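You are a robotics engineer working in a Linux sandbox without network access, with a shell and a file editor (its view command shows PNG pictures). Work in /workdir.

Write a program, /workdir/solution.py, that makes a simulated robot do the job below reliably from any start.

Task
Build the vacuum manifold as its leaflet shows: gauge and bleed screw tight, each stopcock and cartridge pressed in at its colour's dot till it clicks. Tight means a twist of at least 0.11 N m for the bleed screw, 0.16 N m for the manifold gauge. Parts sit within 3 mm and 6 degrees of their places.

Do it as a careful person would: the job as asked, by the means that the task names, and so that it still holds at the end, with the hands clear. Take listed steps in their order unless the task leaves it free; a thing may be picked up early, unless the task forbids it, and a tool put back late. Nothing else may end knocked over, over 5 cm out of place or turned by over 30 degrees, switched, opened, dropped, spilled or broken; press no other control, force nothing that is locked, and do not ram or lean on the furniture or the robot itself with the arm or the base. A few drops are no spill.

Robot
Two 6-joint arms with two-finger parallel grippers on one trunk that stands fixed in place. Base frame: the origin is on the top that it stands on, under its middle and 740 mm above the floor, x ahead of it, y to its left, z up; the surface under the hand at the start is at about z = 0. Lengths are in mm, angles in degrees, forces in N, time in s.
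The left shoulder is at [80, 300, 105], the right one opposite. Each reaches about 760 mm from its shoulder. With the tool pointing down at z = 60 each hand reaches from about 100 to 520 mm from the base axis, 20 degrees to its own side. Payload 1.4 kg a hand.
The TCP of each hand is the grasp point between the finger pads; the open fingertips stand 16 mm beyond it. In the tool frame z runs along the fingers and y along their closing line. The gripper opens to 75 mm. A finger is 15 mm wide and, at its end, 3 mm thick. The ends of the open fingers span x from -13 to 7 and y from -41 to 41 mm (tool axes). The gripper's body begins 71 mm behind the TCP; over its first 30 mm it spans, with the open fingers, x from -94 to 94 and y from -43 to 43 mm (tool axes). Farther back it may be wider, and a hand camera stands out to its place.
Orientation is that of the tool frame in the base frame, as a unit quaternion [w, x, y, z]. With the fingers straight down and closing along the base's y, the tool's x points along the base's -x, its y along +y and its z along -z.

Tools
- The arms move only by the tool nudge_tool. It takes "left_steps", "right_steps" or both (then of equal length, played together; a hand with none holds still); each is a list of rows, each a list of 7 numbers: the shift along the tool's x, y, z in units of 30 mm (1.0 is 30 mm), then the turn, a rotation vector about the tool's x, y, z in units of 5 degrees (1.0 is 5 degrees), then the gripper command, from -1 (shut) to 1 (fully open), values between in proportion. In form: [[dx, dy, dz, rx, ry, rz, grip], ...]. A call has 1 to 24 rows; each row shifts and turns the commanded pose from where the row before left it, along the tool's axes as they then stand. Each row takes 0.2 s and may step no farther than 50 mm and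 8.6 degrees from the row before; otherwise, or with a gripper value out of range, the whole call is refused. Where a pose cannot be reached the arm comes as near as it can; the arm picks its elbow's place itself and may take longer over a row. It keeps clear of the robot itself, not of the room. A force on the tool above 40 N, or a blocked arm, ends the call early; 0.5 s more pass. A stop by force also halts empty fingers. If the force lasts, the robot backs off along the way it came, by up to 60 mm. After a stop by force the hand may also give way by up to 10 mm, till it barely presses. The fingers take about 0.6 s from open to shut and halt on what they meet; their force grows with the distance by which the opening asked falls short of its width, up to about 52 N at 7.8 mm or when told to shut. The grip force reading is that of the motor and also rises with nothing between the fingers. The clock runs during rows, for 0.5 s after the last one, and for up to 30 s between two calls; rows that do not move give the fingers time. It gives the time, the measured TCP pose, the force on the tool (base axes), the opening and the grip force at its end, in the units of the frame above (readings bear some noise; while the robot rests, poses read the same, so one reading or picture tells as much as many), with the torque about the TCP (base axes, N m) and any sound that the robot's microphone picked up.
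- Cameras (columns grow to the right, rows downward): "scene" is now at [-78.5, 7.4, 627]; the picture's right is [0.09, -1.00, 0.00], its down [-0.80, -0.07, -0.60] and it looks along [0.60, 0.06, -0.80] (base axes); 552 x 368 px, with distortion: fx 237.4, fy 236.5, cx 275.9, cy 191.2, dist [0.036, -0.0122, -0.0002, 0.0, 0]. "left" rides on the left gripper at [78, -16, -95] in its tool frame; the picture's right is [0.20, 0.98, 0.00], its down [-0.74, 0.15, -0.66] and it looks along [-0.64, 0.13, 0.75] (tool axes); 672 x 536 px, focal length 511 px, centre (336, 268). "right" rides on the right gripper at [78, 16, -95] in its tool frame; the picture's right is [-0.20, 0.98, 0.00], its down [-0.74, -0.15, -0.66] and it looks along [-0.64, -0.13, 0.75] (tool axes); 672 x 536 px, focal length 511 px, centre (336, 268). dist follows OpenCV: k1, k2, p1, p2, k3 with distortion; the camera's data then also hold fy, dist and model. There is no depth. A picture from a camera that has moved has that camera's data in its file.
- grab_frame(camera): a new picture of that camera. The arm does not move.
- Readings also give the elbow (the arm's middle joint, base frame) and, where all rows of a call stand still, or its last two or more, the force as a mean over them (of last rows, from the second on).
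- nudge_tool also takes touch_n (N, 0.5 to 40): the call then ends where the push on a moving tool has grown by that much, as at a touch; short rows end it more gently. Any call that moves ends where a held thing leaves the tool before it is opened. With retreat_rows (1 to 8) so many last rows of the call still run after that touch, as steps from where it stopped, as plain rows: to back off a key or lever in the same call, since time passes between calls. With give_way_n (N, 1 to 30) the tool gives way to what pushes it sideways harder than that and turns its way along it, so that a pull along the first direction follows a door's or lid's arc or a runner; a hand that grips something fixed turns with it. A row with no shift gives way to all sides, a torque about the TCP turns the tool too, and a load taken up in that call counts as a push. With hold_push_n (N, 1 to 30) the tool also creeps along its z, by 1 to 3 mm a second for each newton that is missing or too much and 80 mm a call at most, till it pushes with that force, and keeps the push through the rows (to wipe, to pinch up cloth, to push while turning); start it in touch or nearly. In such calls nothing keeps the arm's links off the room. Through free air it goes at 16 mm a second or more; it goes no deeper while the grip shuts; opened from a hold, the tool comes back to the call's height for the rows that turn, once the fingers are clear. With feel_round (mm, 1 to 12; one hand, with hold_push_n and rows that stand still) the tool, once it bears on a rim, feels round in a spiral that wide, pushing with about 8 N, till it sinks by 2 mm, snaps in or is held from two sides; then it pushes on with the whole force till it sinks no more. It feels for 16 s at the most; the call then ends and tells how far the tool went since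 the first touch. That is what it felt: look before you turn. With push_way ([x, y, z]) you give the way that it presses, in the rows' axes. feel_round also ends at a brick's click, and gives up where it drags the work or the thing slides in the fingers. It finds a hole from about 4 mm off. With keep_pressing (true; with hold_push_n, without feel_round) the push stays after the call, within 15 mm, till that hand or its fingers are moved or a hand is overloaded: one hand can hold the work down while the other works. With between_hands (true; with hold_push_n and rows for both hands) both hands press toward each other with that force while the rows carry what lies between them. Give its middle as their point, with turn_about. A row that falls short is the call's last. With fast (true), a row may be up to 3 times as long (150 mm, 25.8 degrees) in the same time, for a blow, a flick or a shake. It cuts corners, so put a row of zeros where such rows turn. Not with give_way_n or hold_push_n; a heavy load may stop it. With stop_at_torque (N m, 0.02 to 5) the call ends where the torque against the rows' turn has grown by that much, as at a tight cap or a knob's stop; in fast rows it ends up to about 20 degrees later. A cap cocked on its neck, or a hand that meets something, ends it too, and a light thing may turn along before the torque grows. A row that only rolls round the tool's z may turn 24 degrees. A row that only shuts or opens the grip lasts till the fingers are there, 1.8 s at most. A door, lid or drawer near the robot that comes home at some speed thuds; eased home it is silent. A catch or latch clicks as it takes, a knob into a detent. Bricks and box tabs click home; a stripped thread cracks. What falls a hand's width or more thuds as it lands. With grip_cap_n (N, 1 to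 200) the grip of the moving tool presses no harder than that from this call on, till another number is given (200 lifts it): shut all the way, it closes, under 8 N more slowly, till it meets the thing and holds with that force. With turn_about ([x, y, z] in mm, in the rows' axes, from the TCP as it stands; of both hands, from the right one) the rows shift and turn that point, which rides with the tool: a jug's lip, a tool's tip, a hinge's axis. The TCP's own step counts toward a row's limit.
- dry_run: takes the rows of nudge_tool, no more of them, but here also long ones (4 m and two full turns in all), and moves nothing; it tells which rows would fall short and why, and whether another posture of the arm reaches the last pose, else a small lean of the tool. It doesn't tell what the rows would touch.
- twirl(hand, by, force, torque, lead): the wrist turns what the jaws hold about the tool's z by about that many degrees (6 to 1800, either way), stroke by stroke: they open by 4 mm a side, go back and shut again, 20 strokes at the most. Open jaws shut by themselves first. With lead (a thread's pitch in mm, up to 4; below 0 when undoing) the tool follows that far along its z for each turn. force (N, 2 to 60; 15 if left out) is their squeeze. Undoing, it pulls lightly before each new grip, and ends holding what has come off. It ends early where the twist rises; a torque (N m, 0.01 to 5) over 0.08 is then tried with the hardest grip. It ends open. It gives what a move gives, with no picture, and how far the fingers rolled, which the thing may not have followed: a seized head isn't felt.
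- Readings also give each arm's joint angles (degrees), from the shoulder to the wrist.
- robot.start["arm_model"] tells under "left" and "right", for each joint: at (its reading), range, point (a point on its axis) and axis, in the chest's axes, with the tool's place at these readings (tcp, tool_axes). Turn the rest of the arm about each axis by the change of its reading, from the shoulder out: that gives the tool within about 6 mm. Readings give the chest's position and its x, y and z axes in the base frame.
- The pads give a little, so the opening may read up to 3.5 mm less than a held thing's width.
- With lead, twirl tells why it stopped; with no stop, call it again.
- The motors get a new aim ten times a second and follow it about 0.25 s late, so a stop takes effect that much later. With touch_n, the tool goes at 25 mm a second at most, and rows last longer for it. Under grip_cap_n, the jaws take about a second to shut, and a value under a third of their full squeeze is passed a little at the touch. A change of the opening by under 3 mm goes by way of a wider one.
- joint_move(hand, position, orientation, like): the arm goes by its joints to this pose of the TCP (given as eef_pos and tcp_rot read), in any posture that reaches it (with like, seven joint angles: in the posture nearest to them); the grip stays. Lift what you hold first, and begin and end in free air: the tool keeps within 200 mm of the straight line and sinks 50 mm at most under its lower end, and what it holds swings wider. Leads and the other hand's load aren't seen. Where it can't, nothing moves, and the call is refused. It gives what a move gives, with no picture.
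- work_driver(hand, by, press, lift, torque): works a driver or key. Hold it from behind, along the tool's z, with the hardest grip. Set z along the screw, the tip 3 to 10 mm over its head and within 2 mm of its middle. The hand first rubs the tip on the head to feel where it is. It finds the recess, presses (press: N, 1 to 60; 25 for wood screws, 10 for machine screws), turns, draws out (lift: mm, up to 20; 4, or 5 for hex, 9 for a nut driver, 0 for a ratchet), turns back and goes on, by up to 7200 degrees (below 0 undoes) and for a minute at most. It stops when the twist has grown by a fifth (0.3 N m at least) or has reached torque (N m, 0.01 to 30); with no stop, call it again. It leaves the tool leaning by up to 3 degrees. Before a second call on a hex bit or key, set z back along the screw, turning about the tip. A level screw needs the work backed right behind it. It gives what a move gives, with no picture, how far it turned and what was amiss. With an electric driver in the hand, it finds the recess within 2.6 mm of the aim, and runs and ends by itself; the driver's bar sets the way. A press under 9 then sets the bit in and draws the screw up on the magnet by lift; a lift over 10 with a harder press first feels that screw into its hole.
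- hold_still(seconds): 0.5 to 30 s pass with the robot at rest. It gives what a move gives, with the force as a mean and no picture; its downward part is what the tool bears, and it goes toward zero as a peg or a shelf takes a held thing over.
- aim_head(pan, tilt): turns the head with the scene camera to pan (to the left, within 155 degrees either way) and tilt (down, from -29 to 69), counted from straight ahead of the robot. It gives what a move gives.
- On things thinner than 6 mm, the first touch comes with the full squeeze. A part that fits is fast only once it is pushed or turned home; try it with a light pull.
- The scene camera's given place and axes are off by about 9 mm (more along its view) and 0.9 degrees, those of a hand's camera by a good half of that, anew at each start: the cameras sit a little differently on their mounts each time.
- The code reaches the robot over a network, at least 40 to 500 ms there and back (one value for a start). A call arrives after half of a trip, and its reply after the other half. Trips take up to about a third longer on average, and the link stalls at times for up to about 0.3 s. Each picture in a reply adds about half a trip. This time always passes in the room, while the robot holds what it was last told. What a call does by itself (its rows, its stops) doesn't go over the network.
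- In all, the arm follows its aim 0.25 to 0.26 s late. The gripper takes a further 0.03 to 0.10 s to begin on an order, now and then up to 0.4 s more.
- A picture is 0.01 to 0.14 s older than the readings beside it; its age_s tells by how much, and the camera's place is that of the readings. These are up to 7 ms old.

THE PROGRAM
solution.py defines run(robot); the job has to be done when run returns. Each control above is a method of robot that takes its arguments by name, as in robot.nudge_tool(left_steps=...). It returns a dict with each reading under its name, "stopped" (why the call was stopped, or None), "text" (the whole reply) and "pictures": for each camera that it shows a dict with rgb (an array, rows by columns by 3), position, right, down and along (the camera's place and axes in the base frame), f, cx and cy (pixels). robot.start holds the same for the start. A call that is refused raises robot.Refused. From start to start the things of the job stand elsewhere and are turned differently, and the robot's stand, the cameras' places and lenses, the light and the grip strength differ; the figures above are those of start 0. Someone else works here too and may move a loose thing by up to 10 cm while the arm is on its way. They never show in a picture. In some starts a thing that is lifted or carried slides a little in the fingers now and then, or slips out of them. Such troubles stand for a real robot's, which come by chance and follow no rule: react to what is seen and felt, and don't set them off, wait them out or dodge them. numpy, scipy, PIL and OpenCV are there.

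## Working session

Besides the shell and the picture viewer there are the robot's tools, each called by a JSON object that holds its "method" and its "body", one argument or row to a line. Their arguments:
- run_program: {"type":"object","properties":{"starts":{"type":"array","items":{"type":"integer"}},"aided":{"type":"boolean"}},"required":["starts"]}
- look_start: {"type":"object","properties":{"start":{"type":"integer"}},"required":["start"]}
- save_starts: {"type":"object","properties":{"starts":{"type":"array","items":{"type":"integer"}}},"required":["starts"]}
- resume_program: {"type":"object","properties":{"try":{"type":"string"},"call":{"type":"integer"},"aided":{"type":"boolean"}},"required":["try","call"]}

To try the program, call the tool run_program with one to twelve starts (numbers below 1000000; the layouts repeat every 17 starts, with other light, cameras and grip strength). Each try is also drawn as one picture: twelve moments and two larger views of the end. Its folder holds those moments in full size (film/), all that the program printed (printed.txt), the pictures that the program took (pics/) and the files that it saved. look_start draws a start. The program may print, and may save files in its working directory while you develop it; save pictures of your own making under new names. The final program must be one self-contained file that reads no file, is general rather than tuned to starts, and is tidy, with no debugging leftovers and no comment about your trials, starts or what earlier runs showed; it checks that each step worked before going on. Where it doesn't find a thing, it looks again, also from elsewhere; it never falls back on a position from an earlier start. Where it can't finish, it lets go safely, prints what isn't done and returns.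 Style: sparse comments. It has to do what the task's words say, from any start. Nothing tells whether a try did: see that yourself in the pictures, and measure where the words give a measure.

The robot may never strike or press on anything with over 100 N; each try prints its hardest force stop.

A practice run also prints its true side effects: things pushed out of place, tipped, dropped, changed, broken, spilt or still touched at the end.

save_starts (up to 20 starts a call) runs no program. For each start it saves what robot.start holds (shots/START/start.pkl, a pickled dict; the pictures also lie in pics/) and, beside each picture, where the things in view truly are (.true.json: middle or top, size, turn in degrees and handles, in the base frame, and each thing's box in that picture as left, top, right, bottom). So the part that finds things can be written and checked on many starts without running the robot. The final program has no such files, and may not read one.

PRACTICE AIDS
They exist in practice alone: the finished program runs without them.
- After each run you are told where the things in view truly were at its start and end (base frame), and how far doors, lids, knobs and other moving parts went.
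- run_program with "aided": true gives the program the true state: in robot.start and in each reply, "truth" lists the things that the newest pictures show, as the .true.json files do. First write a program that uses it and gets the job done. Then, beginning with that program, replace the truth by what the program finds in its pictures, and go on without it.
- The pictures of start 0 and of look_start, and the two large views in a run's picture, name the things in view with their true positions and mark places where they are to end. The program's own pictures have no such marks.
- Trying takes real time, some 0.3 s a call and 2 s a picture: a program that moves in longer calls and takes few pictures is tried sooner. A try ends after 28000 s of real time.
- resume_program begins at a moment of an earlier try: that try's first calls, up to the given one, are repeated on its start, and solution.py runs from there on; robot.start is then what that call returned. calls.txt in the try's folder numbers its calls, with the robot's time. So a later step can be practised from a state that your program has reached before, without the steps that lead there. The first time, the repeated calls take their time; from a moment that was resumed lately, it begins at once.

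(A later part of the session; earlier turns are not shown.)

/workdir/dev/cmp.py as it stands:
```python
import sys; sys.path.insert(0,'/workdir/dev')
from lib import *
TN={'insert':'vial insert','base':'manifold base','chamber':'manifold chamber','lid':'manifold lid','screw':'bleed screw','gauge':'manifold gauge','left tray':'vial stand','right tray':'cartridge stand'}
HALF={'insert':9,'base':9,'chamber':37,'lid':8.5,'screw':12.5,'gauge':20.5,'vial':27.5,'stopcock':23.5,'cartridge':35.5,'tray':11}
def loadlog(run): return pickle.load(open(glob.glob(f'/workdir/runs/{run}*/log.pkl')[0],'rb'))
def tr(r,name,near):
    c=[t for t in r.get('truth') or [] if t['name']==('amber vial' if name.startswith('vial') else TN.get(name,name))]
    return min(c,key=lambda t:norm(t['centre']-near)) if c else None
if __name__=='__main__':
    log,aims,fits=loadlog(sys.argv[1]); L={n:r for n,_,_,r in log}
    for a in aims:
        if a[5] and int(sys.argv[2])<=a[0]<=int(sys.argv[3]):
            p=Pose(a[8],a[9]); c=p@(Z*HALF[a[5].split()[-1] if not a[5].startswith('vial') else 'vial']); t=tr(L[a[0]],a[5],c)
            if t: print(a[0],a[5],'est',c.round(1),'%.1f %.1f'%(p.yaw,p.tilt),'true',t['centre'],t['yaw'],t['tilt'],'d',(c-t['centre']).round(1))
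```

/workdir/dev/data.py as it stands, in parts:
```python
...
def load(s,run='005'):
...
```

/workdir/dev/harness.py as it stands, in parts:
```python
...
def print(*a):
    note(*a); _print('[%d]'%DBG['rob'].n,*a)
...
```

```bash
cd /workdir; cat src/d_parts.py src/e_vision.py
```

```text
# ---------------------------------------------------------------- the parts (origins at the middle of the underside)

TABLE, WALL, WHITE, GREY, BLACK = (95, 120, 150), (195, 188, 176), (232, 230, 224), (75, 76, 78), (38, 38, 40)
ORANGE, BEIGE, AMBER, BRASS, STEEL = (240, 115, 30), (205, 188, 150), (135, 55, 30), (140, 95, 25), (125, 132, 142)
IVORY, DIAL, CORD, PANE = (215, 208, 200), (200, 195, 190), (72, 76, 78), (115, 135, 148)
SHINY = (AMBER, STEEL, IVORY, DIAL)
COLOURS = {'red': (200, 35, 30), 'yellow': (235, 180, 30), 'green': (35, 130, 50), 'blue': (30, 55, 175)}
PORTS = {colour: 36. * i - 99 for i, colour in enumerate(COLOURS)}
SCREW_PORT, GAUGE_PORT, POCKET = 49., 98., -45.
WELLS = (-54., -18., 18., 54.)


def base_shape():
    s = Shape()
    s.slab(268, 88, 8, 0, 11, GREY, foot=.3, crease=.3)
    for colour, x in PORTS.items():
        s.disc(x, -36.5, 5.2, 11, COLOURS[colour], GREY)
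    s.mark(78.1, -36.5, 80.4, 10, 0, 11, WHITE, GREY, step=4)
    s.box(0, 0, 241, 49, 11, 17, GREY)
    s.mark(POCKET, 0, 137.7, 33.6, 0, 18, BLACK, GREY, .3, 6)
    return s


def insert_shape():
    s = Shape()
    s.slab(136, 32, 4, 0, 18, ORANGE, step=3)
    for x in WELLS:
        s.disc(x, 0, 9.45, 16.6, (120, 40, 15), ORANGE, .5, owner=0)
    return s


def chamber_shape():
    s = Shape(.52)
    for side in (1, -1):
        s.box(0, 27 * side, 250, 4, 0, 74, (120, 120, 120), pane=Y)
        s.box(123 * side, 0, 4, 58, 0, 74, (120, 120, 120), pane=X)
        pts, out = outline(0, 0, 244.8, 52.8, 0, 5)
        for z in (1.85, 71.8):
            s.add(s.LIMB, pts + Z * z, side * np.cross(Z, out), Z, CORD, PANE, radius=1.7, thick=3.4)
    return s


def lid_shape():
    s = Shape()
    s.slab(250, 58, 4, 7, 17, WHITE, foot=.3)
    s.box(0, 0, 241, 49, 0, 7, WHITE)
    for colour, x in PORTS.items():
        s.disc(x, -20.8, 5, 17, COLOURS[colour], WHITE)
    return s


def tray_shape(lx, ly, height):
    s = Shape()
    s.slab(lx, ly, 5, 0, height, BEIGE, foot=0)
    return s


def vial_shape():
    s = Shape(.72)
    s.drum(8.35, 0, 55, AMBER)
    return s


def screw_shape():
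    s = Shape()
    s.drum(2.75, 1.2, 9, BRASS, top=0, foot=0, step=1)
    s.drum(11, 13.7, 23.7, BLACK)
    return s


def gauge_shape():
    s = Shape()
    s.drum(4.75, 1.5, 9, BRASS, top=0, foot=0, step=1)
    s.drum(7.5, 9, 18, BRASS, top=0, foot=0, limb=0)
    s.drum(20.9, 19.5, 40.2, STEEL, top=0, foot=.4, limb=1)
    s.disc(0, 0, 19, 41.3, DIAL, STEEL, .6)
    return s


def stopcock_shape(colour):
    s = Shape(.58)
    s.drum(2.7, 1.5, 21, IVORY, top=0, foot=0, limb=.4)
    s.drum(6.5, 21, 46.6, np.multiply(colour, .8), step=1.5)
    s.disc(0, 0, 3.45, 45.6, np.multiply(colour, .3), colour, .3, owner=1)
    out = s.boss(4.1, -11, -4, 29.6, WHITE)
    joint = out * 4.1 - Y * np.sqrt(6.5 ** 2 - (out[:, :1] * 4.1) ** 2) + Z * 29.6
    s.add(s.MARK, joint, unit(joint * [1, 1, 0]), out, np.multiply(WHITE, .7), np.multiply(colour, .8))
    s.block(np.array([0, -11.4, 28.8]), (2.6, 8.4, 11.7), IVORY)
    return s


def cartridge_shape(colour):
    s = Shape(.5)
    s.drum(2.8, .5, 9, IVORY, top=0, foot=0, limb=.5, step=1.5)
    s.drum(7.6, 10.5, 31, IVORY, top=0, foot=.5, limb=.7)
    s.drum(7.6, 31, 68.9, colour, top=0, foot=0, step=3)
    s.band(7.6, 31, WHITE, colour)
    s.drum(10.35, 68.9, 71, colour, foot=0, limb=0)
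    s.disc(0, 0, 6.6, 71, np.multiply(colour, .3), colour, .5)
    return s


def room_shapes(wall):
    """Where the hands have no business: the leaflet, the next workplace, the wall and the head's pole."""
    shapes = [Shape() for _ in range(4)]
    shapes[0].box(790, 0, 400, 2000, 0, 400, None, 200)
    shapes[1].box(400, wall + 1035, 800, 400, 0, 70, None, 200)
    shapes[2].box(0, wall - 200, 2000, 400, 0, 900, None, 200)
    shapes[3].drum(45, 0, 600, BLACK)
    return shapes


SHAPES = {'base': base_shape(), 'insert': insert_shape(), 'chamber': chamber_shape(), 'lid': lid_shape(),
          'left tray': tray_shape(92, 152, 22), 'right tray': tray_shape(88, 172, 28),
          'vial': vial_shape(), 'screw': screw_shape(), 'gauge': gauge_shape()}
SHAPES.update({f'{name} stopcock': stopcock_shape(colour) for name, colour in COLOURS.items()})
SHAPES.update({f'{name} cartridge': cartridge_shape(colour) for name, colour in COLOURS.items()})

STOCK = {
    'left tray': [('vial', (x, y, 4)) for y in (8, 56) for x in (26, -26)]
    + [('screw', (-26, -56, 13)), ('gauge', (26, -56, 13))],
    'right tray': [(f'{c} stopcock', (-24, 44 * i - 66, 7)) for i, c in enumerate(('yellow', 'blue', 'red', 'green'))]
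    + [(f'{c} cartridge', (24, 44 * i - 66, 4)) for i, c in enumerate(('green', 'red', 'blue', 'yellow'))]}

PAD = np.array([-3., 0, 8])
MOUNTS = {side: Pose([77.8, -15.9 * s, -95], Rotation.from_matrix(
    np.array([[.2028 * s, .9792, 0], [-.7381, .1528 * s, -.6572], [-.6435, .1333 * s, .7537]]).T).as_matrix())
    for side, s in (('left', 1), ('right', -1))}


@lru_cache(None)
def gripper_shape(side, width):
    s = Shape()
    root, far, tip = (-61.9, 3.2, -45), (-9.35, -.07, 14.5), (2.97, .68, 17.63)
    back, kink, shoulder = (4.17, 3.18, 16.88), (4.48, 7.95, -10.95), (4.87, 20.63, -42)
    waist = [(4.5, 8, -11), (-31, 6, -11), (-31, 1, -11), (4.5, 0, -11)]
    for f in (1, -1):
        def at(p):
            return (np.array(p, float) + Y * width / 2) * [1, f, 1]
        for a, b, count, outward in ((far, root, 25, (-1, -f, 0)), (far, tip, 8, (0, -f, .3)), (tip, back, 3, Z),
                                     (back, kink, 14, f * Y), (kink, shoulder, 18, f * Y)):
            s.wire(at(a), at(b), np.array(outward, float), (45, 45, 47), (130, 140, 155), count)
        s.hull(at(waist + [(4, 0, 17), (-9.5, 0, 15), (4, 3, 17), (-9.5, 3, 15)]), BLACK)
        s.hull(at(waist + [(x, y, z) for x in (5, -64) for y in (3, 23) for z in (-47, -70)]), BLACK)
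    s.box(-44, 0, 100, 130, -150, -66, BLACK, 25)
    s.box(78, MOUNTS[side].p[1], 30, 30, -112, -80, None, 25)
    s.box(45, 0, 70, 40, -135, -105, None, 25)
    return s


@lru_cache(None)
def limb_shape(length):
    s = Shape()
    s.drum(34, -25, length + 25, (150, 150, 150))
    return s


# ---------------------------------------------------------------- pictures

def shade(rgb):
    return np.log(np.asarray(rgb, np.float32) + 14)


def contrast(d):
    """Shades with brightness counting less than hue."""
    return d - .55 * d.mean(-1, keepdims=True)


def lookup(image, uv):
    shape = uv.shape[:-1]
    uv = uv.reshape(shape[0], -1, 2).astype(np.float32)
    return cv2.remap(image, uv, None, cv2.INTER_LINEAR, borderMode=cv2.BORDER_REPLICATE).reshape(shape + (-1,))


def stated_pose(data):
    axes = np.array([data['right'], data['down'], data['along']]).T
    return Pose(data['position'], Rotation.from_matrix(axes).as_matrix())


class Picture:
    def __init__(self, data, camera, grain=1.):
        self.grain = grain
        self.rgb = np.ascontiguousarray(data['rgb']).astype(np.float32)
        self.camera, self.pose = camera, camera.pose
        self.f = np.array([data['f'], data.get('fy', data['f'])])
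        self.c = np.array([data['cx'], data['cy']]) - .5
        self.dist = np.array(data.get('dist', np.zeros(5)), float)
        self.size = np.array(self.rgb.shape[1::-1])
        self.blurs = {}

    def blurred(self, sigma):
        if sigma not in self.blurs:
            self.blurs[sigma] = contrast(shade(cv2.GaussianBlur(self.rgb, (0, 0), sigma)))
        return self.blurs[sigma]

    def thin_lines(self):
        """A copy that shows nothing but thin dark lines, painted as cords."""
        level = shade(cv2.GaussianBlur(self.rgb, (0, 0), .5)).mean(2)
        dark = np.tanh(cv2.morphologyEx(level, cv2.MORPH_BLACKHAT, np.ones((5, 5), np.uint8)) / .12)
        pic = copy.copy(self)
        pic.rgb, pic.blurs = (PANE + dark[..., None] * np.subtract(CORD, PANE)).astype(np.float32), {}
        return pic

    def project(self, pts):
        c = (np.asarray(pts, float) - self.pose.p) @ self.pose.R
        xy = c[..., :2] / np.maximum(c[..., 2:], 1.)
        r2 = np.minimum((xy ** 2).sum(-1, keepdims=True), 3.)
        return xy * (1 + self.dist[0] * r2 + self.dist[1] * r2 * r2) * self.f + self.c

    def rays(self, uv):
        xy = seen = (np.asarray(uv, float) - self.c) / self.f
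        for _ in range(4):
            r2 = (xy ** 2).sum(-1, keepdims=True)
            xy = seen / (1 + self.dist[0] * r2 + self.dist[1] * r2 * r2)
        return unit(np.concatenate([xy, np.ones_like(xy[..., :1])], -1) @ self.pose.R.T)

    def inside(self, uv, margin=3):
        return ((uv > margin) & (uv < self.size - 1 - margin)).all(-1)

    def flow(self, pts, centre):
        """Pixel motion of the points for a small motion about the centre: n by 2 by 6."""
        uv = self.project(pts)
        shift = np.stack([self.project(pts + .01 * e) - uv for e in np.eye(3)], -1) / .01
        turn = np.stack([np.cross(e, pts - centre) for e in np.eye(3)], -1) * DEG
        return np.concatenate([shift, shift @ turn], -1)


def wall_in(pic):
    """The y at which the blue of the table ends on the right."""
    xs, ys = np.meshgrid(np.arange(0, 500, 8.), np.arange(-370, -560, -2.))
    level = lookup(pic.blurred(.6), pic.project(np.stack([xs, ys, 0 * xs], -1)))
    blue = level[..., 2] - level[..., 0]
    return ys[3 + np.clip(blue[:-6] - blue[6:], 0, .3).mean(1).argmax(), 0]


def facing_edges(shape, pose, eye):
    """The edge points of one shape that show from the eye if nothing hides them, in the outer frame."""
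    e = shape.edges
    eye = pose.inv() @ eye
    p, a, b, kind = e['p'].copy(), e['a'], e['b'].copy(), e['kind']
    limb, rim = kind == Shape.LIMB, kind == Shape.RIM
    tangent = unit(np.cross(a, b))
    to_eye = eye - p[limb]
    to_eye -= a[limb] * (to_eye * a[limb]).sum(1, keepdims=True)
    c = np.minimum(e['radius'][limb] / np.linalg.norm(to_eye, axis=1), .99)[:, None]
    b[limb] = unit(to_eye) * c + np.cross(a[limb], unit(to_eye)) * np.sqrt(1 - c * c)
    p[limb] += b[limb] * e['radius'][limb, None]
    tangent[limb] = a[limb]
    view = unit(eye - p)
    front_a, front_b = (a * view).sum(1), (b * view).sum(1)
    crease = rim & (front_a > 0) & (front_b > 0)
    weight = e['weight'] * np.where(crease, e['crease'] * (np.minimum(front_a, front_b) > .15), 1)
    keep = np.where(rim, np.maximum(front_a, front_b) > 0, (kind != Shape.MARK) | (front_a > .15)) & (weight > 0)
    inner, outer = e['inner'].copy(), e['outer'].copy()
    inner[(rim & (front_a < .05) | limb) & (outer[:, 0] < 0)] *= .8
    outer[crease] = inner[crease] * .7
    outward = np.where((rim & ~crease)[:, None], a + b, b)
    found = dict(pts=pose @ p, tangent=tangent @ pose.R.T, outward=outward @ pose.R.T, inner=inner, outer=outer,
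                 weight=weight, owner=e['owner'], thick=e['thick'], shiny=(e['inner'][:, None] == SHINY).all(2).any(1))
    return {k: v[keep] for k, v in found.items()}


class Edges:
    """The edge points that a picture should show of some (shape, pose) pairs among the others."""

    def __init__(self, pic, members, others, limit=None):
        eye = pic.pose.p
        parts = [facing_edges(shape, pose, eye) for shape, pose in members]
        self.member = np.concatenate([np.full(len(part['pts']), i) for i, part in enumerate(parts)])
        for key in parts[0]:
            setattr(self, key, np.concatenate([part[key] for part in parts]))
        self.uv = pic.project(self.pts)
        normal = unit(pic.project(self.pts + .1 * self.tangent) - self.uv)[:, ::-1] * [1, -1]
        self.normal = normal * np.sign(((pic.project(self.pts + .1 * self.outward) - self.uv) * normal).sum(1))[:, None]
        self.reach = np.linalg.norm(self.pts - eye, axis=1)
        self.keep(pic.inside(self.uv, 5) & ((self.pts - eye) @ pic.pose.R[:, 2] > 30))
        rays = pic.rays(np.vstack([self.uv + s * self.normal for s in (0, 3, -3)]))
        hidden, nearest = np.zeros(self.n, bool), np.full(self.n, np.inf)
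        ground = eye - rays[self.n:2 * self.n] * eye[2] / np.minimum(rays[self.n:2 * self.n, 2:], -1e-3)
        behind = np.where((ground[:, :1] < 620) & (ground[:, 1:2] > -500), TABLE, WALL).astype(float)
        for m, (shape, pose) in enumerate(members + others):
            origin, local = pose.inv() @ eye, rays @ pose.R
            own = self.member == m
            for i, solid in enumerate(shape.solids):
                if solid.colour is not None:
                    t = np.where(own & (self.owner == i), np.inf, solid.hit(origin, local).reshape(3, -1))
                    hidden |= np.where(own, t[0] < self.reach - 1.5, (t[0] < self.reach - 2) | (t.min(0) < self.reach - 6))
                    behind[t[1] < nearest] = solid.colour
                    nearest = np.minimum(nearest, t[1])
        step = contrast(shade(self.inner) - shade(np.where(self.outer[:, :1] < 0, behind, self.outer)))
        self.hue_only = np.clip(2.5 * np.linalg.norm(step - step.mean(1, keepdims=True), axis=1) - 1, 0, .8)
        self.step = step - self.hue_only[:, None] * step.mean(1, keepdims=True)
        self.half = self.thick / 2 * pic.f[0] / self.reach
        shadowed = (behind == BLACK).all(1) & (nearest < self.reach + 20) & (self.outer[:, 0] < 0)
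        self.keep(~hidden & ~shadowed & (self.shiny | (np.linalg.norm(step, axis=1) > .13)))
        if limit and self.n > limit:
            self.keep(np.linspace(0, self.n - 1, limit).astype(int))

    def keep(self, which):
        for key, value in list(vars(self).items()):
            if isinstance(value, np.ndarray):
                setattr(self, key, value[which])
        self.n = len(self.pts)

    def match(self, inside, outside):
        """How well the shades across each edge agree with what is expected there, from 0 to 1."""
        size = np.linalg.norm(self.step, axis=1)[:, None].astype(np.float32) + 1e-6
        seen = inside - outside
        square, total = np.einsum('ngk,ngk->ng', seen, seen), seen[..., 0] + seen[..., 1] + seen[..., 2]
        keep = 1 - self.hue_only[:, None].astype(np.float32)
        step = (self.step - self.hue_only[:, None] * self.step.mean(1, keepdims=True)).astype(np.float32)
        along = np.maximum(np.einsum('ngk,nk->ng', seen, step) / size, 0)
        cos = along / (np.sqrt(np.maximum(square - (1 - keep * keep) * total * total / 3, 0)) + .02)
        quality = cos * cos * cos * np.tanh(along / (.3 * size + .03))
        quality[self.shiny] = .6 * np.tanh(square[self.shiny] / .1 ** 2) + .3 * quality[self.shiny]
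        return quality

    def score(self, pic, shifts, scale):
        """Mean agreement for each of many guesses; shifts is points by guesses by 2."""
        image = pic.blurred(scale * .6)
        uv = self.uv[:, None] + shifts
        inward = (self.normal * np.minimum(scale, self.half)[:, None])[:, None]
        score = self.match(lookup(image, uv - inward), lookup(image, uv + self.normal[:, None] * scale))
        return self.weight @ np.where(pic.inside(uv), score, .15) / self.weight.sum()

    def profiles(self, pic, span):
        """Offset along its normal and quality of each candidate edge near each point."""
        s = np.arange(-2 * span - 4, 2 * span + 5) / 2
        uv = self.uv[:, None] + s[None, :, None] * self.normal[:, None]
        side = self.normal[:, None, ::-1] * [1, -1]
        rgb = sum(lookup(pic.rgb, uv + k * side) for k in (-1, 0, 1)) / 3
        level = contrast(shade(rgb))
        quality = self.match(level[:, 1:-7], level[:, 7:-1])
        strength = np.linalg.norm(rgb[:, 1:-5] - rgb[:, 5:-1], axis=-1)
        left, mid, right = strength[:, :-2], strength[:, 1:-1], strength[:, 2:]
        peak = (mid >= left) & (mid > right)
        offset = s[4:-4] + .25 * (left - right) / np.where(peak, left - 2 * mid + right, -1)
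        return np.where(peak, offset, 0), np.where(peak, quality, 0)


def search(pic, edges, centre, cov, rng):
    """The small motion that brings the edges onto the picture, sought over the whole spread cov."""
    root = np.linalg.cholesky(cov)
    basis = pic.flow(edges.pts, centre) @ root
    _, sizes, axes = np.linalg.svd(basis.reshape(-1, 6) / np.sqrt(edges.n), full_matrices=False)
    basis = (basis @ axes.T).astype(np.float32)
    guesses, spread = np.zeros((1, 6)), np.full(6, 1.3)
    for i, scale in enumerate([s for s in (8, 4.5, 2.5) if sizes[0] > .8 * s] + [1.5]):
        for count in (3000, 700) if i == 0 and scale > 4 else (500, 300):
            tries = guesses[rng.integers(len(guesses), size=count)] + rng.normal(size=(count, 6)) * spread
            tries[:len(guesses)] = guesses
            shifts = (basis @ tries.T.astype(np.float32)).transpose(0, 2, 1)
            guesses = tries[np.argsort(.002 * (tries ** 2).sum(1) - edges.score(pic, shifts, scale))[:12]]
            spread = np.minimum(.6 * scale / np.maximum(sizes, 1e-6), .6)
    return root @ axes.T @ guesses[0]


def hunt(pic, members, others, middle, half, yaws, step):
    """Likely places on the table, best first, for (shape, pose) pairs; each yaw stands for 30 degrees."""
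    size = max(np.linalg.norm((pose @ shape.skin)[:, :2], axis=1).max() for shape, pose in members)
    cells = np.ceil(np.divide(half, 70)).astype(int)
    spans = [(np.arange(n) - (n - 1) / 2) * 2 * h / n for h, n in zip(half, cells)]
    extent = [*np.divide(half, cells), 15.]
    counts = [int(2 * extent[0] / step) + 1, int(2 * extent[1] / step) + 1, int(30 * DEG * size / step / 1.3) + 1]
    grid = np.array(list(itertools.product(*((np.arange(n) - (n - 1) / 2) * 2 * e / n for e, n in zip(extent, counts)))))
    turn, shift = np.exp(1j * DEG * grid[:, 2]), grid[:, 0] + 1j * grid[:, 1]
    found = []
    for dx, dy, yaw in itertools.product(*spans, yaws):
        x, y = middle[0] + dx, middle[1] + dy
        edges = Edges(pic, [(shape, flat(x, y, 0, yaw) @ pose) for shape, pose in members], others, 64)
        if edges.n < 20:
            continue
        plan = np.outer(edges.pts[:, 0] - x + 1j * (edges.pts[:, 1] - y), turn) + shift
        pts = np.stack([plan.real + x, plan.imag + y, np.broadcast_to(edges.pts[:, 2:], plan.shape)], -1)
        scale = min((1.5, 2.5, 4.5, 8), key=lambda s: abs(s - .8 * step * pic.f[0] / edges.reach.mean()))
        scores = edges.score(pic, pic.project(pts) - edges.uv[:, None], scale)
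        gx, gy, gyaw = grid[scores.argmax()]
        found.append((scores.max(), flat(x + gx, y + gy, 0, yaw + gyaw)))
    return [pose for _, pose in sorted(found, key=lambda pair: -pair[0])]


def best_fit(pic, members, others, cov, rng):
    """Fits (shape, pose) pairs as one rigid thing to a picture, near where they are expected."""
    cov = cov + 1e-6 * np.eye(6)
    origin, edges = members[0][1], Edges(pic, members, others, 160)
    starts = [np.zeros(6)]
    if edges.n >= 12:
        starts.append(search(pic, edges, origin.p, cov, rng))
        if np.abs(pic.flow(edges.pts, origin.p) @ starts[1]).max() < 1.5:
            del starts[0]
    return max((Fit(pic, members, others, cov, start) for start in starts), key=lambda fit: fit.share - .004 * fit.surprise)


class Fit:
    """Draws the edges of the members onto those in the picture, beginning with a given motion."""

    def __init__(self, pic, members, others, cov, motion):
        self.origin, self.motion = members[0][1], motion
        self.share, self.count, self.surprise = 0., 0, 0.
        prior = np.linalg.inv(cov)
        for span, sigmas in ((7, (2.5, 2, 1.5, 1.2)), (4, (1.5, 1.1, .8, .7, .7))):
            change = self.pose @ self.origin.inv()
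            self.edges = Edges(pic, [(shape, change @ pose) for shape, pose in members], others)
            if self.edges.n < 12:
                self.share = 0.
                return
            self.refine(pic, prior, span, sigmas)
        self.surprise = float(self.motion @ prior @ self.motion)

    @property
    def pose(self):
        return self.origin.moved(self.motion)

    def refine(self, pic, prior, span, sigmas):
        edges = self.edges
        offset, quality = edges.profiles(pic, span)
        J = np.einsum('nk,nkj->nj', edges.normal, pic.flow(edges.pts, self.pose.p))
        step, rows = np.zeros(6), np.arange(edges.n)
        for sigma in sigmas:
            chance = quality * np.exp(-((offset - (J @ step)[:, None]) / sigma) ** 2 / 3)
            best = chance.argmax(1)
            self.offsets, sure = offset[rows, best], chance[rows, best]
            w = edges.weight * sure / (sure + .08)
            self.weights = w = w / np.sqrt(1 + w.sum() / 40) / .6 ** 2
            self.info, pull = J.T @ (w[:, None] * J), J.T @ (w * self.offsets)
            step = np.linalg.solve(self.info + prior, pull - prior @ self.motion)
        self.pull = pull + self.info @ self.motion
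        self.motion = self.pose.moved(step).minus(self.origin)
        self.seen = sure > .2
        self.share, self.count = float(edges.weight @ self.seen / edges.weight.sum()), int(self.seen.sum())
        ways = unit(J[:, :2]) * np.sqrt(edges.weight)[:, None]
        found, due = (v.T @ v + 1.5 * np.eye(2) for v in (ways[self.seen], ways))
        self.share = min(self.share, 1.4 * np.linalg.eigvals(np.linalg.solve(due, found)).real.min())
```

```bash
cd /workdir; cat src/c_shapes.py | head -80; for s in 2 5; do echo "--- $s"; awk '/== screw/,0' runs/017_start$s/notes.txt | grep -E "wrench|stroke|twist|hold|trying|stopped|==|left at|back" | cut -c1-200 | head -75; done
```

```text
# ---------------------------------------------------------------- shapes

def outline(x, y, lx, ly, r, step):
    """Points and outward normals round a rounded rectangle or a circle."""
    pts, out = [], []
    for k in range(4):
        n, t = rot([0, 0, 90 * k]).T[:2]
        a, b = (lx / 2, ly / 2) if k % 2 == 0 else (ly / 2, lx / 2)
        count = int(round(2 * (b - r) / step))
        for s in (np.arange(count) + .5) / max(count, 1):
            pts.append(n * a + t * (b - r) * (2 * s - 1))
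            out.append(n)
        count = max(int(round(1.57 * r / step)), 4 if a == b == r else 2) if r else 0
        for s in (np.arange(count) + .5) / max(count, 1) * np.pi / 2:
            out.append(n * np.cos(s) + t * np.sin(s))
            pts.append(n * (a - r) + t * (b - r) + out[-1] * r)
    return np.array(pts) + [x, y, 0], np.array(out)


class Solid:
    """A convex body between planes, cut to a radius round the z axis if one is given.

    Without a colour it hides nothing; a pane (given by its normal) hides only at a glancing angle.
    """

    def __init__(self, normals, offsets, colour, radius=None, pane=None):
        self.normals, self.offsets = np.array(normals, float), np.array(offsets, float)
        self.colour, self.radius, self.pane = colour, radius, pane

    def distance(self, pts):
        d = pts @ self.normals.T - self.offsets
        if self.radius:
            d = np.column_stack([d, np.hypot(pts[:, 0], pts[:, 1]) - self.radius])
        return np.minimum(d.max(1), 0) + np.linalg.norm(np.maximum(d, 0), axis=1)

    def hit(self, origin, rays):
        slope = rays @ self.normals.T
        slope[np.abs(slope) < 1e-9] = 1e-9
        t = (self.offsets - self.normals @ origin) / slope
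        enter = np.where(slope < 0, t, -np.inf).max(1)
        leave = np.where(slope > 0, t, np.inf).min(1)
        if self.pane is not None:
            leave[(np.abs(rays @ self.pane) > .33) | (leave - enter < 12)] = -np.inf
        if self.radius:
            a = np.maximum((rays[:, :2] ** 2).sum(1), 1e-12)
            b = rays[:, :2] @ origin[:2]
            square = b * b - a * (origin[:2] @ origin[:2] - self.radius ** 2)
            root = np.sqrt(np.maximum(square, 0))
            enter = np.maximum(enter, (-b - root) / a)
            leave = np.where(square > 0, np.minimum(leave, (-b + root) / a), -np.inf)
        return np.where((enter < leave) & (enter > 0), enter, np.inf)


class Shape:
    """The edges of a thing with the colours on their two sides, its solids and points on its skin.

    An edge point has the normals a and b of the faces that meet there. A rim shows as an outline or
    a crease, a mark is painted on the face a, and a limb is the moving outline of a round side.
    The thing counts as seen where a picture shows the share need of its edges.
    """
    RIM, MARK, LIMB, WIRE = range(4)

    def __init__(self, need=.6):
        self.need = need
        self.edges = {}
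        self.solids = []
        self.skin = np.zeros((0, 3))

    def add(self, kind, pts, a, b, inner, outer=None, weight=1., owner=-1, radius=0., crease=0., thick=40.):
        n = len(pts)
        new = dict(kind=kind, weight=weight, owner=owner, radius=radius, crease=crease, thick=thick)
        new = {k: np.full(n, v) for k, v in new.items()}
        for k, v in dict(p=pts, a=a, b=b, inner=inner, outer=(-1, -1, -1) if outer is None else outer).items():
            new[k] = np.broadcast_to(np.asarray(v, float), (n, 3))
        for k, v in new.items():
            self.edges[k] = np.concatenate([self.edges[k], v]) if k in self.edges else v

    def solid(self, solid, skin=()):
--- 2
== screw call 308 1407s cpu 183
  [337] left at [0.  0.  0.6 0.  0.  0. ] True
  [344] wrench right 0 25.2
  [345] back [-1.   1.2 -0.7  0.3  0.3 -0.2]
  [347] stroke 20.9 [0.4, 2.1, 0.4] [-0.1, 0.02, 0.02] [ 1.  -0.9 -1.1 -0.2 -0.4  0.2]
  [349] back [-1.3  2.2 -0.4  0.4  0.3  0. ]
  [351] stroke 20.5 [0.9, 2.0, 1.1] [-0.05, 0.08, 0.07] [ 0.8 -0.8 -1.3 -0.2 -0.4  0.3]
  [353] back [-1.3  2.1 -0.3  0.3  0.2 -0.3]
  [355] stroke 20.9 [0.3, 1.1, 0.9] [-0.08, 0.06, 0.05] [ 1.5 -1.2 -1.1 -0.2 -0.5  0.1]
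  [357] back [-0.8  1.3 -1.2  0.2  0.3 -0.1]
  [359] stroke 21.0 [0.9, 0.7, -0.1] [-0.12, 0.03, 0.02] [ 0.6 -0.8 -1.4 -0.1 -0.3  0.2]
  [361] back [-0.4  1.8 -1.   0.2  0.2 -0.2]
  [363] stroke 21.2 [0.8, 1.3, -0.1] [0.03, 0.09, 0.04] [ 0.9 -1.  -1.8 -0.2 -0.3 -0. ]
  [365] back [-1.4  0.6 -0.6  0.3  0.3 -0.2]
  [367] stroke 20.8 [0.9, 1.6, 0.9] [-0.08, 0.06, 0.03] [ 0.8 -1.  -0.8 -0.1 -0.4  0.1]
  [369] back [-2.1  0.6 -0.4  0.4  0.2 -0.2]
  [371] stroke 21.0 [1.4, 1.8, -0.3] [-0.08, 0.09, 0.08] [ 0.6 -0.8 -1.  -0.2 -0.5  0.2]
  [373] back [-1.   1.5 -0.3  0.4  0.1  0.1]
  [375] stroke 20.8 [1.1, 0.8, 1.3] [-0.02, 0.0, 0.05] [ 1.1 -0.7 -1.1 -0.2 -0.4  0.2]
  [377] back [-0.8  1.6 -0.3  0.3  0.2  0. ]
  [379] stroke 20.5 [0.6, 0.8, 0.8] [-0.02, 0.11, 0.02] [ 1.1 -0.8 -0.8 -0.2 -0.5  0.2]
  [381] back [-1.   2.5 -0.2  0.2  0.2 -0.1]
  [383] stroke 20.7 [1.4, 1.4, 0.4] [0.02, 0.1, 0.06] [ 1.3 -0.9 -1.  -0.3 -0.5  0.2]
  [385] back [-0.7  1.5  0.1  0.3  0.  -0.3]
  [387] stroke 20.8 [0.2, 1.5, 1.5] [-0.05, -0.02, 0.04] [ 0.4 -0.4 -0.4 -0.2 -0.4  0. ]
  [389] back [-0.4  2.2 -0.2  0.3  0.1 -0.1]
  [391] stroke 21.0 [1.6, 1.4, 0.4] [-0.06, 0.05, 0.03] [ 1.1 -0.5 -0.6 -0.3 -0.4  0.1]
  [393] back [-0.8  2.6 -0.4  0.1  0.2 -0.1]
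  [395] stroke 20.5 [1.4, 2.0, -1.8] [0.02, 0.01, 0.02] [ 0.5 -0.8 -0.1 -0.2 -0.6  0.2]
  [397] back [-1.4  1.9  0.4  0.3 -0.  -0.2]
  [399] <nudge_tool> stopped in row 20 (right hand): the torque grew by the amount asked; the commanded pose is now the measured one
  [399] stroke 20.6 [-1.2, -2.0, 0.6] [0.01, 0.04, -0.05] [ 0.2 -1.3 -0.4 -0.1 -0.6 30.8]
  [403] <nudge_tool> stopped in row 10 (right hand): the torque grew by the amount asked; the commanded pose is now the measured one
  [403] twist -25.0 -25.0 [-0.03, -0.01, 0.02] 
  [404] hold 1.1 [0.05, -0.05, 0.41] 
  [405] hold 0.2 [0.08, -0.05, 0.52] 
  [408] left at [-0.1 -0.7  0.8  0.2  0.   0. ] True
== gauge call 408 2010s cpu 203
  [432] left at [ 0.1  0.2  0.2  0.5 -0.2 -0. ] True
  [439] wrench right 0 23.2
  [440] back [-0.2  0.8 -0.6  0.1  0.4 -0.2]
  [442] stroke 41.2 [2.5, 1.5, 1.3] [-0.08, 0.01, 0.07] [ 0.6 -1.1 -1.6 -0.1 -0.2  0.1]
  [444] back [-1.   2.1 -0.3  0.3  0.3 -0.2]
  [446] stroke 40.9 [0.1, 1.1, -0.2] [0.01, 0.03, 0.04] [ 1.1 -1.2 -1.1 -0.4 -0.4  0.5]
  [448] back [-1.6  1.1 -0.1  0.4  0.3  0.2]
  [450] stroke 40.6 [0.4, 0.7, 0.0] [0.06, 0.03, 0.06] [ 0.5 -0.9 -0.9 -0.4 -0.4  0.2]
  [452] back [-1.9  1.5  0.2  0.3  0.2 -0.1]
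  [454] stroke 40.8 [1.0, 0.2, 0.4] [0.08, 0.07, 0.09] [ 1.1 -0.9 -0.6 -0.4 -0.5  0.3]
  [456] back [-2.2  1.1 -0.2  0.4  0.   0.1]
  [458] stroke 40.8 [1.5, 1.6, -0.8] [0.04, -0.02, 0.06] [ 1.3 -1.  -0.8 -0.6 -0.4  0.1]
  [460] back [-2.6  1.2  0.5  0.3  0.2 -0.3]
  [462] stroke 40.7 [0.2, 0.4, 0.0] [-0.01, 0.08, 0.06] [ 1.2 -1.  -0.  -0.6 -0.8  0.4]
  [464] back [-3.   1.4  0.3  0.4  0.2 -0. ]
  [466] <nudge_tool> stopped in row 20 (right hand): the torque grew by the amount asked; the commanded pose is now the measured one
  [466] stroke 40.6 [-0.9, -1.3, 0.9] [0.0, 0.02, -0.09] [ 1.1 -1.9 -0.3 -0.4 -1.  30.5]
  [470] <nudge_tool> stopped in row 3 (right hand): the torque grew by the amount asked; the commanded pose is now the measured one
  [470] twist -33.1 -33.1 [-0.01, -0.06, -0.01] 
  [471] hold 1.5 [-0.03, -0.04, 0.28] 
  [472] hold 1.4 [-0.04, 0.12, 0.25] 
  [473] hold 1.2 [-0.12, 0.14, 0.26] 
  [474] hold 1.1 [-0.04, 0.11, 0.23] 
  [475] hold 0.9 [-0.1, 0.14, 0.28] 
  [476] hold 1.1 [-0.11, 0.15, 0.27] 
  [477] hold 1.0 [-0.07, 0.17, 0.29] 
  [478] hold 0.8 [-0.05, 0.12, 0.3] 
  [479] hold 0.9 [0.07, 0.11, 0.3] 
  [480] hold 0.8 [-0.03, 0.2, 0.3] 
  [481] hold 0.8 [-0.06, 0.12, 0.3] 
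  [482] hold 0.7 [-0.1, 0.19, 0.27] 
  [483] hold 0.6 [-0.06, 0.15, 0.3] 
  [484] hold 0.8 [-0.08, 0.17, 0.31] 
  [484] the gauge is not tight; trying again
  [493] the gauge is not where it was; trying again
  [500] the gauge is not where it was; trying again
  [507] the gauge is not where it was; trying again
--- 5
== screw call 229 1050s cpu 166
  [254] left at [ 0.1 -0.   0.6 -0.  -0.1  0. ] True
  [261] wrench right 0 27.8
  [262] back [ 2.2 -1.5 -2.2 -0.2 -0.  -0.5]
  [264] stroke 21.2 [1.7, 1.2, 0.6] [-0.08, 0.05, 0.05] [-2.5  1.6 -2.2  0.2  0.5  0.6]
  [266] back [ 0.6 -1.4 -1.1 -0.2 -0.2 -0.3]
  [268] stroke 21.0 [0.5, 2.1, 1.0] [-0.14, -0.02, 0.08] [-2.1  1.5 -1.6  0.3  0.4  0.4]
  [270] back [ 1.1 -0.4 -0.8 -0.3 -0.2 -0.1]
  [272] stroke 21.3 [1.4, 1.6, 0.5] [0.01, -0.04, 0.03] [-1.6  1.5 -1.7  0.2  0.3  0.5]
  [274] back [ 0.3 -0.5 -0.5 -0.2 -0.2 -0.3]
  [276] stroke 21.0 [0.5, 0.9, 0.4] [0.04, -0.04, 0.03] [-1.9  1.1 -0.7  0.1  0.4  0.6]
  [278] back [ 1.1 -1.4 -0.  -0.2 -0.3 -0.2]
  [280] stroke 20.9 [0.1, 1.7, -0.6] [-0.06, -0.02, 0.06] [-1.6  1.5 -0.1  0.2  0.4  0.8]
  [282] back [ 0.2 -1.1 -0.7 -0.3 -0.1 -0.2]
  [284] stroke 20.9 [1.4, 1.7, 0.4] [0.07, -0.07, 0.04] [-1.7  1.  -0.7  0.2  0.6  0.9]
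  [286] back [ 0.8 -1.5  0.2 -0.3 -0.3 -0.2]
  [288] stroke 20.9 [0.2, 1.0, 0.7] [-0.04, -0.01, -0.01] [-1.3  1.  -0.2  0.2  0.3  0.4]
  [290] back [-0.2 -0.7 -0.9 -0.3 -0.2  0. ]
  [292] stroke 20.9 [0.7, 1.3, 0.4] [0.05, -0.03, 0.02] [-1.3  1.1 -1.1  0.2  0.4  0.6]
  [294] back [-0.7 -1.  -0.2 -0.4  0.   0.1]
  [296] stroke 20.6 [-0.2, 1.2, 0.1] [-0.04, 0.03, 0.05] [-2.4  0.7 -0.7  0.2  0.5  0.9]
  [298] back [ 0.2 -1.1 -0.  -0.2 -0.1  0.2]
  [300] stroke 21.2 [-2.2, -0.4, -0.6] [0.06, 0.03, 0.08] [-2.3  0.1 -0.6  0.2  0.4  0.6]
  [302] back [-0.9 -1.7 -0.1 -0.4  0.1 -0.1]
  [304] stroke 20.9 [0.9, 1.7, 0.2] [0.12, -0.05, 0.08] [-1.4  0.3  0.1  0.2  0.4  0.8]
  [306] back [-0.2 -2.   0.5 -0.3 -0.2 -0.2]
  [308] stroke 20.8 [0.9, 2.0, -0.7] [-0.01, -0.01, 0.04] [-2.2  0.8 -0.3  0.2  0.6  0.8]
  [310] back [ 0.5 -2.4  0.5 -0.4 -0.2 -0. ]
  [312] stroke 21.1 [0.6, 0.9, 0.1] [0.09, -0.02, 0.0] [-2.4  0.4  0.6  0.2  0.7  0.6]
  [314] back [-0.8 -2.1  0.8 -0.3  0.  -0. ]
  [316] <nudge_tool> stopped in row 20 (right hand): the torque grew by the amount asked; the commanded pose is now the measured one
  [316] stroke 20.9 [-1.6, -1.4, 0.2] [0.0, 0.08, -0.11] [-3.7 -1.7  0.7  0.3  0.3 29.9]
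  [320] <nudge_tool> stopped in row 9 (right hand): the torque grew by the amount asked; the commanded pose is now the measured one
  [320] twist -32.7 -32.7 [-0.04, -0.08, -0.02] 
  [321] hold 1.1 [0.0, -0.05, 0.32] 
  [322] hold 0.5 [-0.01, -0.03, 0.46] 
  [323] hold 0.2 [-0.03, 0.01, 0.44] 
  [326] left at [-0.2 -0.   0.  -0.   0.1 -0. ] True
== gauge call 326 1677s cpu 182
  [356] left at [ 0.4  0.1  0.2  0.4 -0.2 -0. ] True
  [363] wrench right 0 25.1
  [364] back [ 0.7 -1.  -0.2 -0.3 -0.  -0.3]
  [366] stroke 41.0 [1.3, 1.4, 0.3] [-0.07, 0.05, 0.05] [-1.4  1.5 -1.2  0.2  0.2  0.3]
  [368] back [ 0.5 -0.3 -0.2 -0.3 -0.4  0. ]
  [370] stroke 41.1 [0.2, 1.2, -0.1] [0.0, 0.03, 0.06] [-2.2  0.6 -1.2  0.   0.3  0.5]
  [372] back [ 0.  -0.  -0.1 -0.1 -0.1 -0. ]
  [374] stroke 41.2 [0.6, 2.1, 0.2] [-0.08, 0.03, 0.07] [-1.4  0.8 -0.7  0.  -0.   0.4]
  [376] back [-0.8  0.4 -1.  -0.   0.   0. ]
  [378] stroke 40.9 [1.3, 0.3, 0.7] [0.1, -0.06, 0.04] [-0.7  0.8 -1.4  0.1  0.2  0.5]
  [380] back [-0.6 -0.2 -0.2 -0.3 -0.3 -0.2]
  [382] stroke 41.2 [1.3, 1.8, -0.4] [-0.19, 0.06, 0.07] [-1.7  0.3 -1.  -0.   0.1  0.5]
  [384] back [-1.7  0.9 -0.8  0.2 -0.1 -0.4]
  [386] stroke 40.9 [1.3, 1.4, 0.3] [0.09, 0.02, 0.08] [-0.6 -0.1 -1.3 -0.3 -0.2  0.4]
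  [388] back [-0.7  0.2 -0.4  0.2 -0.2 -0.2]
  [390] <nudge_tool> stopped in row 21 (right hand): the torque grew by the amount asked; the commanded pose is now the measured one
  [390] stroke 40.9 [-0.2, -1.3, 0.6] [-0.02, 0.04, -0.19] [-2.7 -0.9 -0.4 -0.  -0.2 26.5]
  [394] <nudge_tool> stopped in row 4 (right hand): the torque grew by the amount asked; the commanded pose is now the measured one
  [394] twist -38.5 -38.5 [0.01, 0.0, 0.01] 
  [395] hold 1.4 [-0.02, -0.1, 0.26] 
  [396] hold 1.2 [-0.1, -0.04, 0.27] 
  [397] hold 1.0 [-0.11, -0.04, 0.33] 
  [398] hold 1.0 [-0.09, -0.06, 0.24] 
  [399] hold 0.8 [-0.13, 0.12, 0.29] 
  [400] hold 0.7 [-0.05, 0.09, 0.31] 
  [401] hold 0.7 [-0.08, 0.11, 0.32] 
  [402] hold 0.5 [-0.08, 0.13, 0.32] 
  [403] hold 0.6 [-0.1, 0.1, 0.31] 
  [404] hold 0.6 [0.02, 0.09, 0.36] 
  [405] hold 0.7 [-0.15, 0.1, 0.27] 
  [406] hold 0.7 [-0.03, 0.1, 0.31] 
  [407] hold 0.8 [-0.09, 0.09, 0.32] 
  [408] hold 0.7 [-0.01, 0.09, 0.32] 
  [408] the gauge is not tight; trying again
  [417] the gauge is not where it was; trying again
  [424] the gauge is not where it was; trying again
```

```bash
cd /workdir; ls runs/017_start2 | grep -v -E "^(d|w)[0-9]"; for s in 6 11 9 16; do echo "--- $s"; awk '/== screw/,0' runs/017_start$s/notes.txt | grep -E "twist|hold|torque grew" | cut -c1-100 | sed 's/<nudge_tool> stopped//; s/: the torque.*//' | tr '\n' ';' | sed 's/  */ /g'; echo; done; cat dev/l9.py; python - <<'E'
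import pickle
log,A,F=pickle.load(open('runs/017_start2/log.pkl','rb'))
for n,name,k,r in log[::-1]:
    t=[t for t in r.get('truth') or [] if 'gauge' in t['name'] or 'screw' in t['name']]
    if t: print(n,t); break
E
```

```text
calls.txt
ck_chamber.pkl
ck_end.pkl
ck_gauge.pkl
ck_insert.pkl
ck_lid.pkl
ck_screw.pkl
ck_vial_1.pkl
ck_vial_2.pkl
ck_vial_3.pkl
ck_vial_4.pkl
film
film.png
log.pkl
notes.txt
pics
printed.txt
solution.py
--- 6
 [334] in row 19 (right hand); [338] in row 9 (right hand); [338] twist -25.5 -25.5 [-0.03, -0.03, -0.01] ; [339] hold 0.8 [0.03, -0.04, 0.41] ; [340] hold 0.3 [0.06, -0.06, 0.47] ; [417] in row 20 (right hand); [421] in row 4 (right hand); [421] twist -34.1 -34.1 [0.2, 0.06, -0.12] ; [422] hold 1.4 [0.09, -0.01, 0.23] ; [423] hold 1.2 [-0.02, 0.1, 0.24] ; [424] hold 1.2 [-0.04, 0.14, 0.21] ; [425] hold 0.9 [-0.05, 0.11, 0.27] ; [426] hold 1.0 [-0.08, 0.15, 0.23] ; [427] hold 0.9 [-0.04, 0.11, 0.32] ; [428] hold 0.9 [-0.06, 0.13, 0.3] ; [429] hold 0.9 [0.0, 0.15, 0.32] ; [430] hold 0.7 [-0.05, 0.1, 0.31] ; [431] hold 0.7 [-0.09, 0.14, 0.3] ; [432] hold 0.8 [-0.08, 0.14, 0.28] ; [433] hold 0.6 [-0.14, 0.14, 0.33] ; [434] hold 0.8 [-0.01, 0.11, 0.32] ; [435] hold 0.9 [-0.06, 0.13, 0.35] ;
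--- 11
 [316] in row 20 (right hand); [320] in row 5 (right hand); [320] twist -34.7 -34.7 [-0.01, 0.04, 0.0] ; [321] hold 1.8 [-0.02, -0.02, 0.22] ; [322] hold 1.7 [-0.04, 0.03, 0.21] ; [323] hold 1.3 [-0.11, -0.01, 0.18] ; [324] hold 1.1 [-0.12, -0.03, 0.29] ; [325] hold 0.1 [-0.04, -0.06, 0.38] ; [386] in row 21 (right hand); [390] in row 4 (right hand); [390] twist -37.9 -37.9 [0.0, -0.04, -0.05] ; [391] hold 1.7 [0.01, -0.04, 0.15] ; [392] hold 1.3 [0.04, 0.07, 0.17] ; [393] hold 1.2 [-0.07, 0.12, 0.2] ; [394] hold 1.5 [0.03, 0.1, 0.2] ; [395] hold 1.4 [0.16, 0.1, 0.2] ; [396] hold 1.1 [0.11, 0.14, 0.21] ; [397] hold 0.9 [0.17, 0.16, 0.24] ; [398] hold 0.8 [0.14, 0.1, 0.3] ; [399] hold 0.9 [0.0, 0.12, 0.31] ; [400] hold 0.7 [0.03, 0.15, 0.32] ; [401] hold 0.7 [-0.01, 0.11, 0.32] ; [402] hold 0.6 [0.03, 0.14, 0.31] ; [403] hold 0.6 [-0.06, 0.13, 0.36] ; [404] hold 0.8 [0.12, 0.12, 0.32] ;
--- 9
 [319] in row 19 (right hand); [323] in row 9 (right hand); [323] twist -31.0 -31.0 [0.03, -0.01, -0.04] ; [324] hold 0.6 [0.0, -0.08, 0.44] ; [325] hold 0.1 [-0.01, -0.09, 0.5] ; [393] in row 20 (right hand); [397] in row 8 (right hand); [397] twist -32.2 -32.2 [0.03, -0.05, -0.04] ; [398] hold 1.4 [0.04, -0.09, 0.27] ; [399] hold 1.3 [-0.01, -0.03, 0.32] ; [400] hold 1.3 [0.03, -0.04, 0.32] ; [401] hold 1.1 [0.05, -0.05, 0.31] ; [402] hold 1.0 [0.02, 0.07, 0.31] ; [403] hold 1.1 [0.05, 0.08, 0.32] ; [404] hold 0.9 [0.09, 0.09, 0.32] ; [405] hold 1.1 [-0.12, 0.08, 0.3] ; [406] hold 0.9 [0.08, 0.12, 0.31] ; [407] hold 0.2 [0.12, 0.11, 0.48] ;
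--- 16
 [387] in row 19 (right hand); [391] in row 9 (right hand); [391] twist -31.7 -31.7 [-0.02, 0.03, -0.01] ; [392] hold 0.8 [0.07, -0.05, 0.41] ; [393] hold 0.3 [0.07, -0.05, 0.48] ; [454] in row 19 (right hand); [458] in row 11 (right hand); [458] twist -26.9 -26.9 [-0.1, 0.04, -0.11] ; [459] hold 1.7 [0.01, -0.07, 0.3] ; [460] hold 1.3 [-0.02, 0.06, 0.32] ; [461] hold 1.5 [-0.11, 0.06, 0.31] ; [462] hold 1.3 [-0.15, 0.1, 0.31] ; [463] hold 1.2 [-0.22, 0.1, 0.31] ; [464] hold 1.2 [-0.17, 0.11, 0.35] ; [465] hold 0.5 [-0.14, 0.07, 0.45] ; [466] hold 0.0 [-0.11, 0.09, 0.6] ;
import sys; sys.path.insert(0,'/workdir/dev')
from cmp import *
log,aims,fits=loadlog(sys.argv[1]); name=sys.argv[2]; last=None
for n,nm,k,r in log:
    if int(sys.argv[3])<=n<=int(sys.argv[4]):
        t=[(x['centre'],x['yaw'],x['tilt']) for x in r.get('truth') or [] if x['name']==name]
        if t and t!=last: print(n,nm[:5],*t); last=t
513 [{'name': 'bleed screw', 'centre': [258.0, -26.0, 99.0], 'size': [22.0, 22.0, 25.0], 'yaw': 148.0, 'tilt': 0, 'foot_top_z': [86.0, 111.0]}, {'name': 'manifold gauge', 'centre': [257.0, -75.0, 107.0], 'size': [42.0, 42.0, 41.0], 'yaw': 180.0, 'tilt': 0, 'foot_top_z': [86.0, 127.0]}]
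```

```bash
cd /workdir; python - <<'E'
import pickle
log,A,F=pickle.load(open('runs/017_start2/log.pkl','rb'))
print({t['name'] for n,name,k,r in log for t in r.get('truth') or []})
E
for n in 'manifold gauge' 'manifold base' ; do python dev/l9.py 017_start2 "$n" 460 513; done; python dev/l9.py 017_start16 "manifold gauge" 450 470;  python dev/l9.py 017_start11 "bleed screw" 310 330; grep -n "^ *\(466\|47[0-2]\) " runs/017_start2/calls.txt | cut -c1-200
```

```text
{'vial stand', 'green stopcock', 'blue cartridge', 'manifold chamber', 'manifold base', 'red stopcock', 'vial insert', 'white wiper roller', 'yellow cartridge', 'green cartridge', 'blue stopcock', 'amber vial', 'filter paper carton', 'cartridge stand', 'bleed screw', 'manifold gauge', 'manifold lid', 'red cartridge', 'yellow stopcock'}
460 nudge ([257.0, -74.0, 108.0], 120.0, 0)
462 nudge ([257.0, -74.0, 107.0], -37.0, 0)
466 nudge ([257.0, -75.0, 107.0], -163.0, 0)
470 nudge ([257.0, -75.0, 107.0], -167.0, 0)
471 nudge ([257.0, -75.0, 107.0], -168.0, 0)
472 nudge ([257.0, -75.0, 107.0], -169.0, 0)
473 nudge ([257.0, -75.0, 107.0], -171.0, 0)
474 nudge ([257.0, -75.0, 107.0], -172.0, 0)
475 nudge ([257.0, -75.0, 107.0], -173.0, 1)
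476 nudge ([257.0, -75.0, 107.0], -174.0, 1)
477 nudge ([257.0, -75.0, 107.0], -175.0, 1)
478 nudge ([257.0, -75.0, 107.0], -176.0, 1)
479 nudge ([256.0, -75.0, 107.0], -176.0, 1)
480 nudge ([256.0, -75.0, 107.0], -177.0, 1)
481 nudge ([256.0, -75.0, 107.0], -178.0, 1)
482 nudge ([256.0, -75.0, 107.0], -179.0, 1)
483 nudge ([256.0, -75.0, 107.0], -180.0, 1)
484 nudge ([256.0, -75.0, 107.0], 180.0, 1)
486 nudge ([257.0, -75.0, 107.0], 180.0, 0)
460 nudge ([260.0, 24.0, 9.0], -91.0, 0)
450 nudge ([315.0, -70.0, 107.0], -71.0, 0)
454 nudge ([315.0, -70.0, 107.0], 168.0, 1)
455 nudge ([315.0, -70.0, 107.0], 168.0, 0)
458 nudge ([316.0, -71.0, 107.0], 150.0, 0)
459 nudge ([315.0, -71.0, 107.0], 149.0, 0)
460 nudge ([315.0, -71.0, 107.0], 148.0, 0)
461 nudge ([315.0, -71.0, 107.0], 146.0, 0)
462 nudge ([315.0, -71.0, 107.0], 145.0, 0)
463 nudge ([315.0, -71.0, 107.0], 144.0, 0)
464 nudge ([315.0, -71.0, 107.0], 143.0, 0)
465 nudge ([315.0, -71.0, 107.0], 142.0, 0)
310 nudge ([271.0, -39.0, 99.0], 77.0, 0)
312 nudge ([271.0, -39.0, 99.0], -78.0, 0)
313 nudge ([270.0, -39.0, 99.0], -78.0, 0)
316 nudge ([270.0, -39.0, 99.0], 154.0, 0)
319 nudge ([271.0, -39.0, 99.0], 153.0, 1)
320 nudge ([270.0, -39.0, 99.0], 147.0, 1)
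321 nudge ([270.0, -39.0, 99.0], 145.0, 1)
322 nudge ([270.0, -39.0, 99.0], 144.0, 0)
323 nudge ([269.0, -39.0, 99.0], 142.0, 0)
324 nudge ([269.0, -39.0, 99.0], 141.0, 0)
466:466 1114.7 s nudge_tool
470:470 1122.7 s nudge_tool
471:471 1124.1 s nudge_tool
472:472 1125.5 s nudge_tool
```

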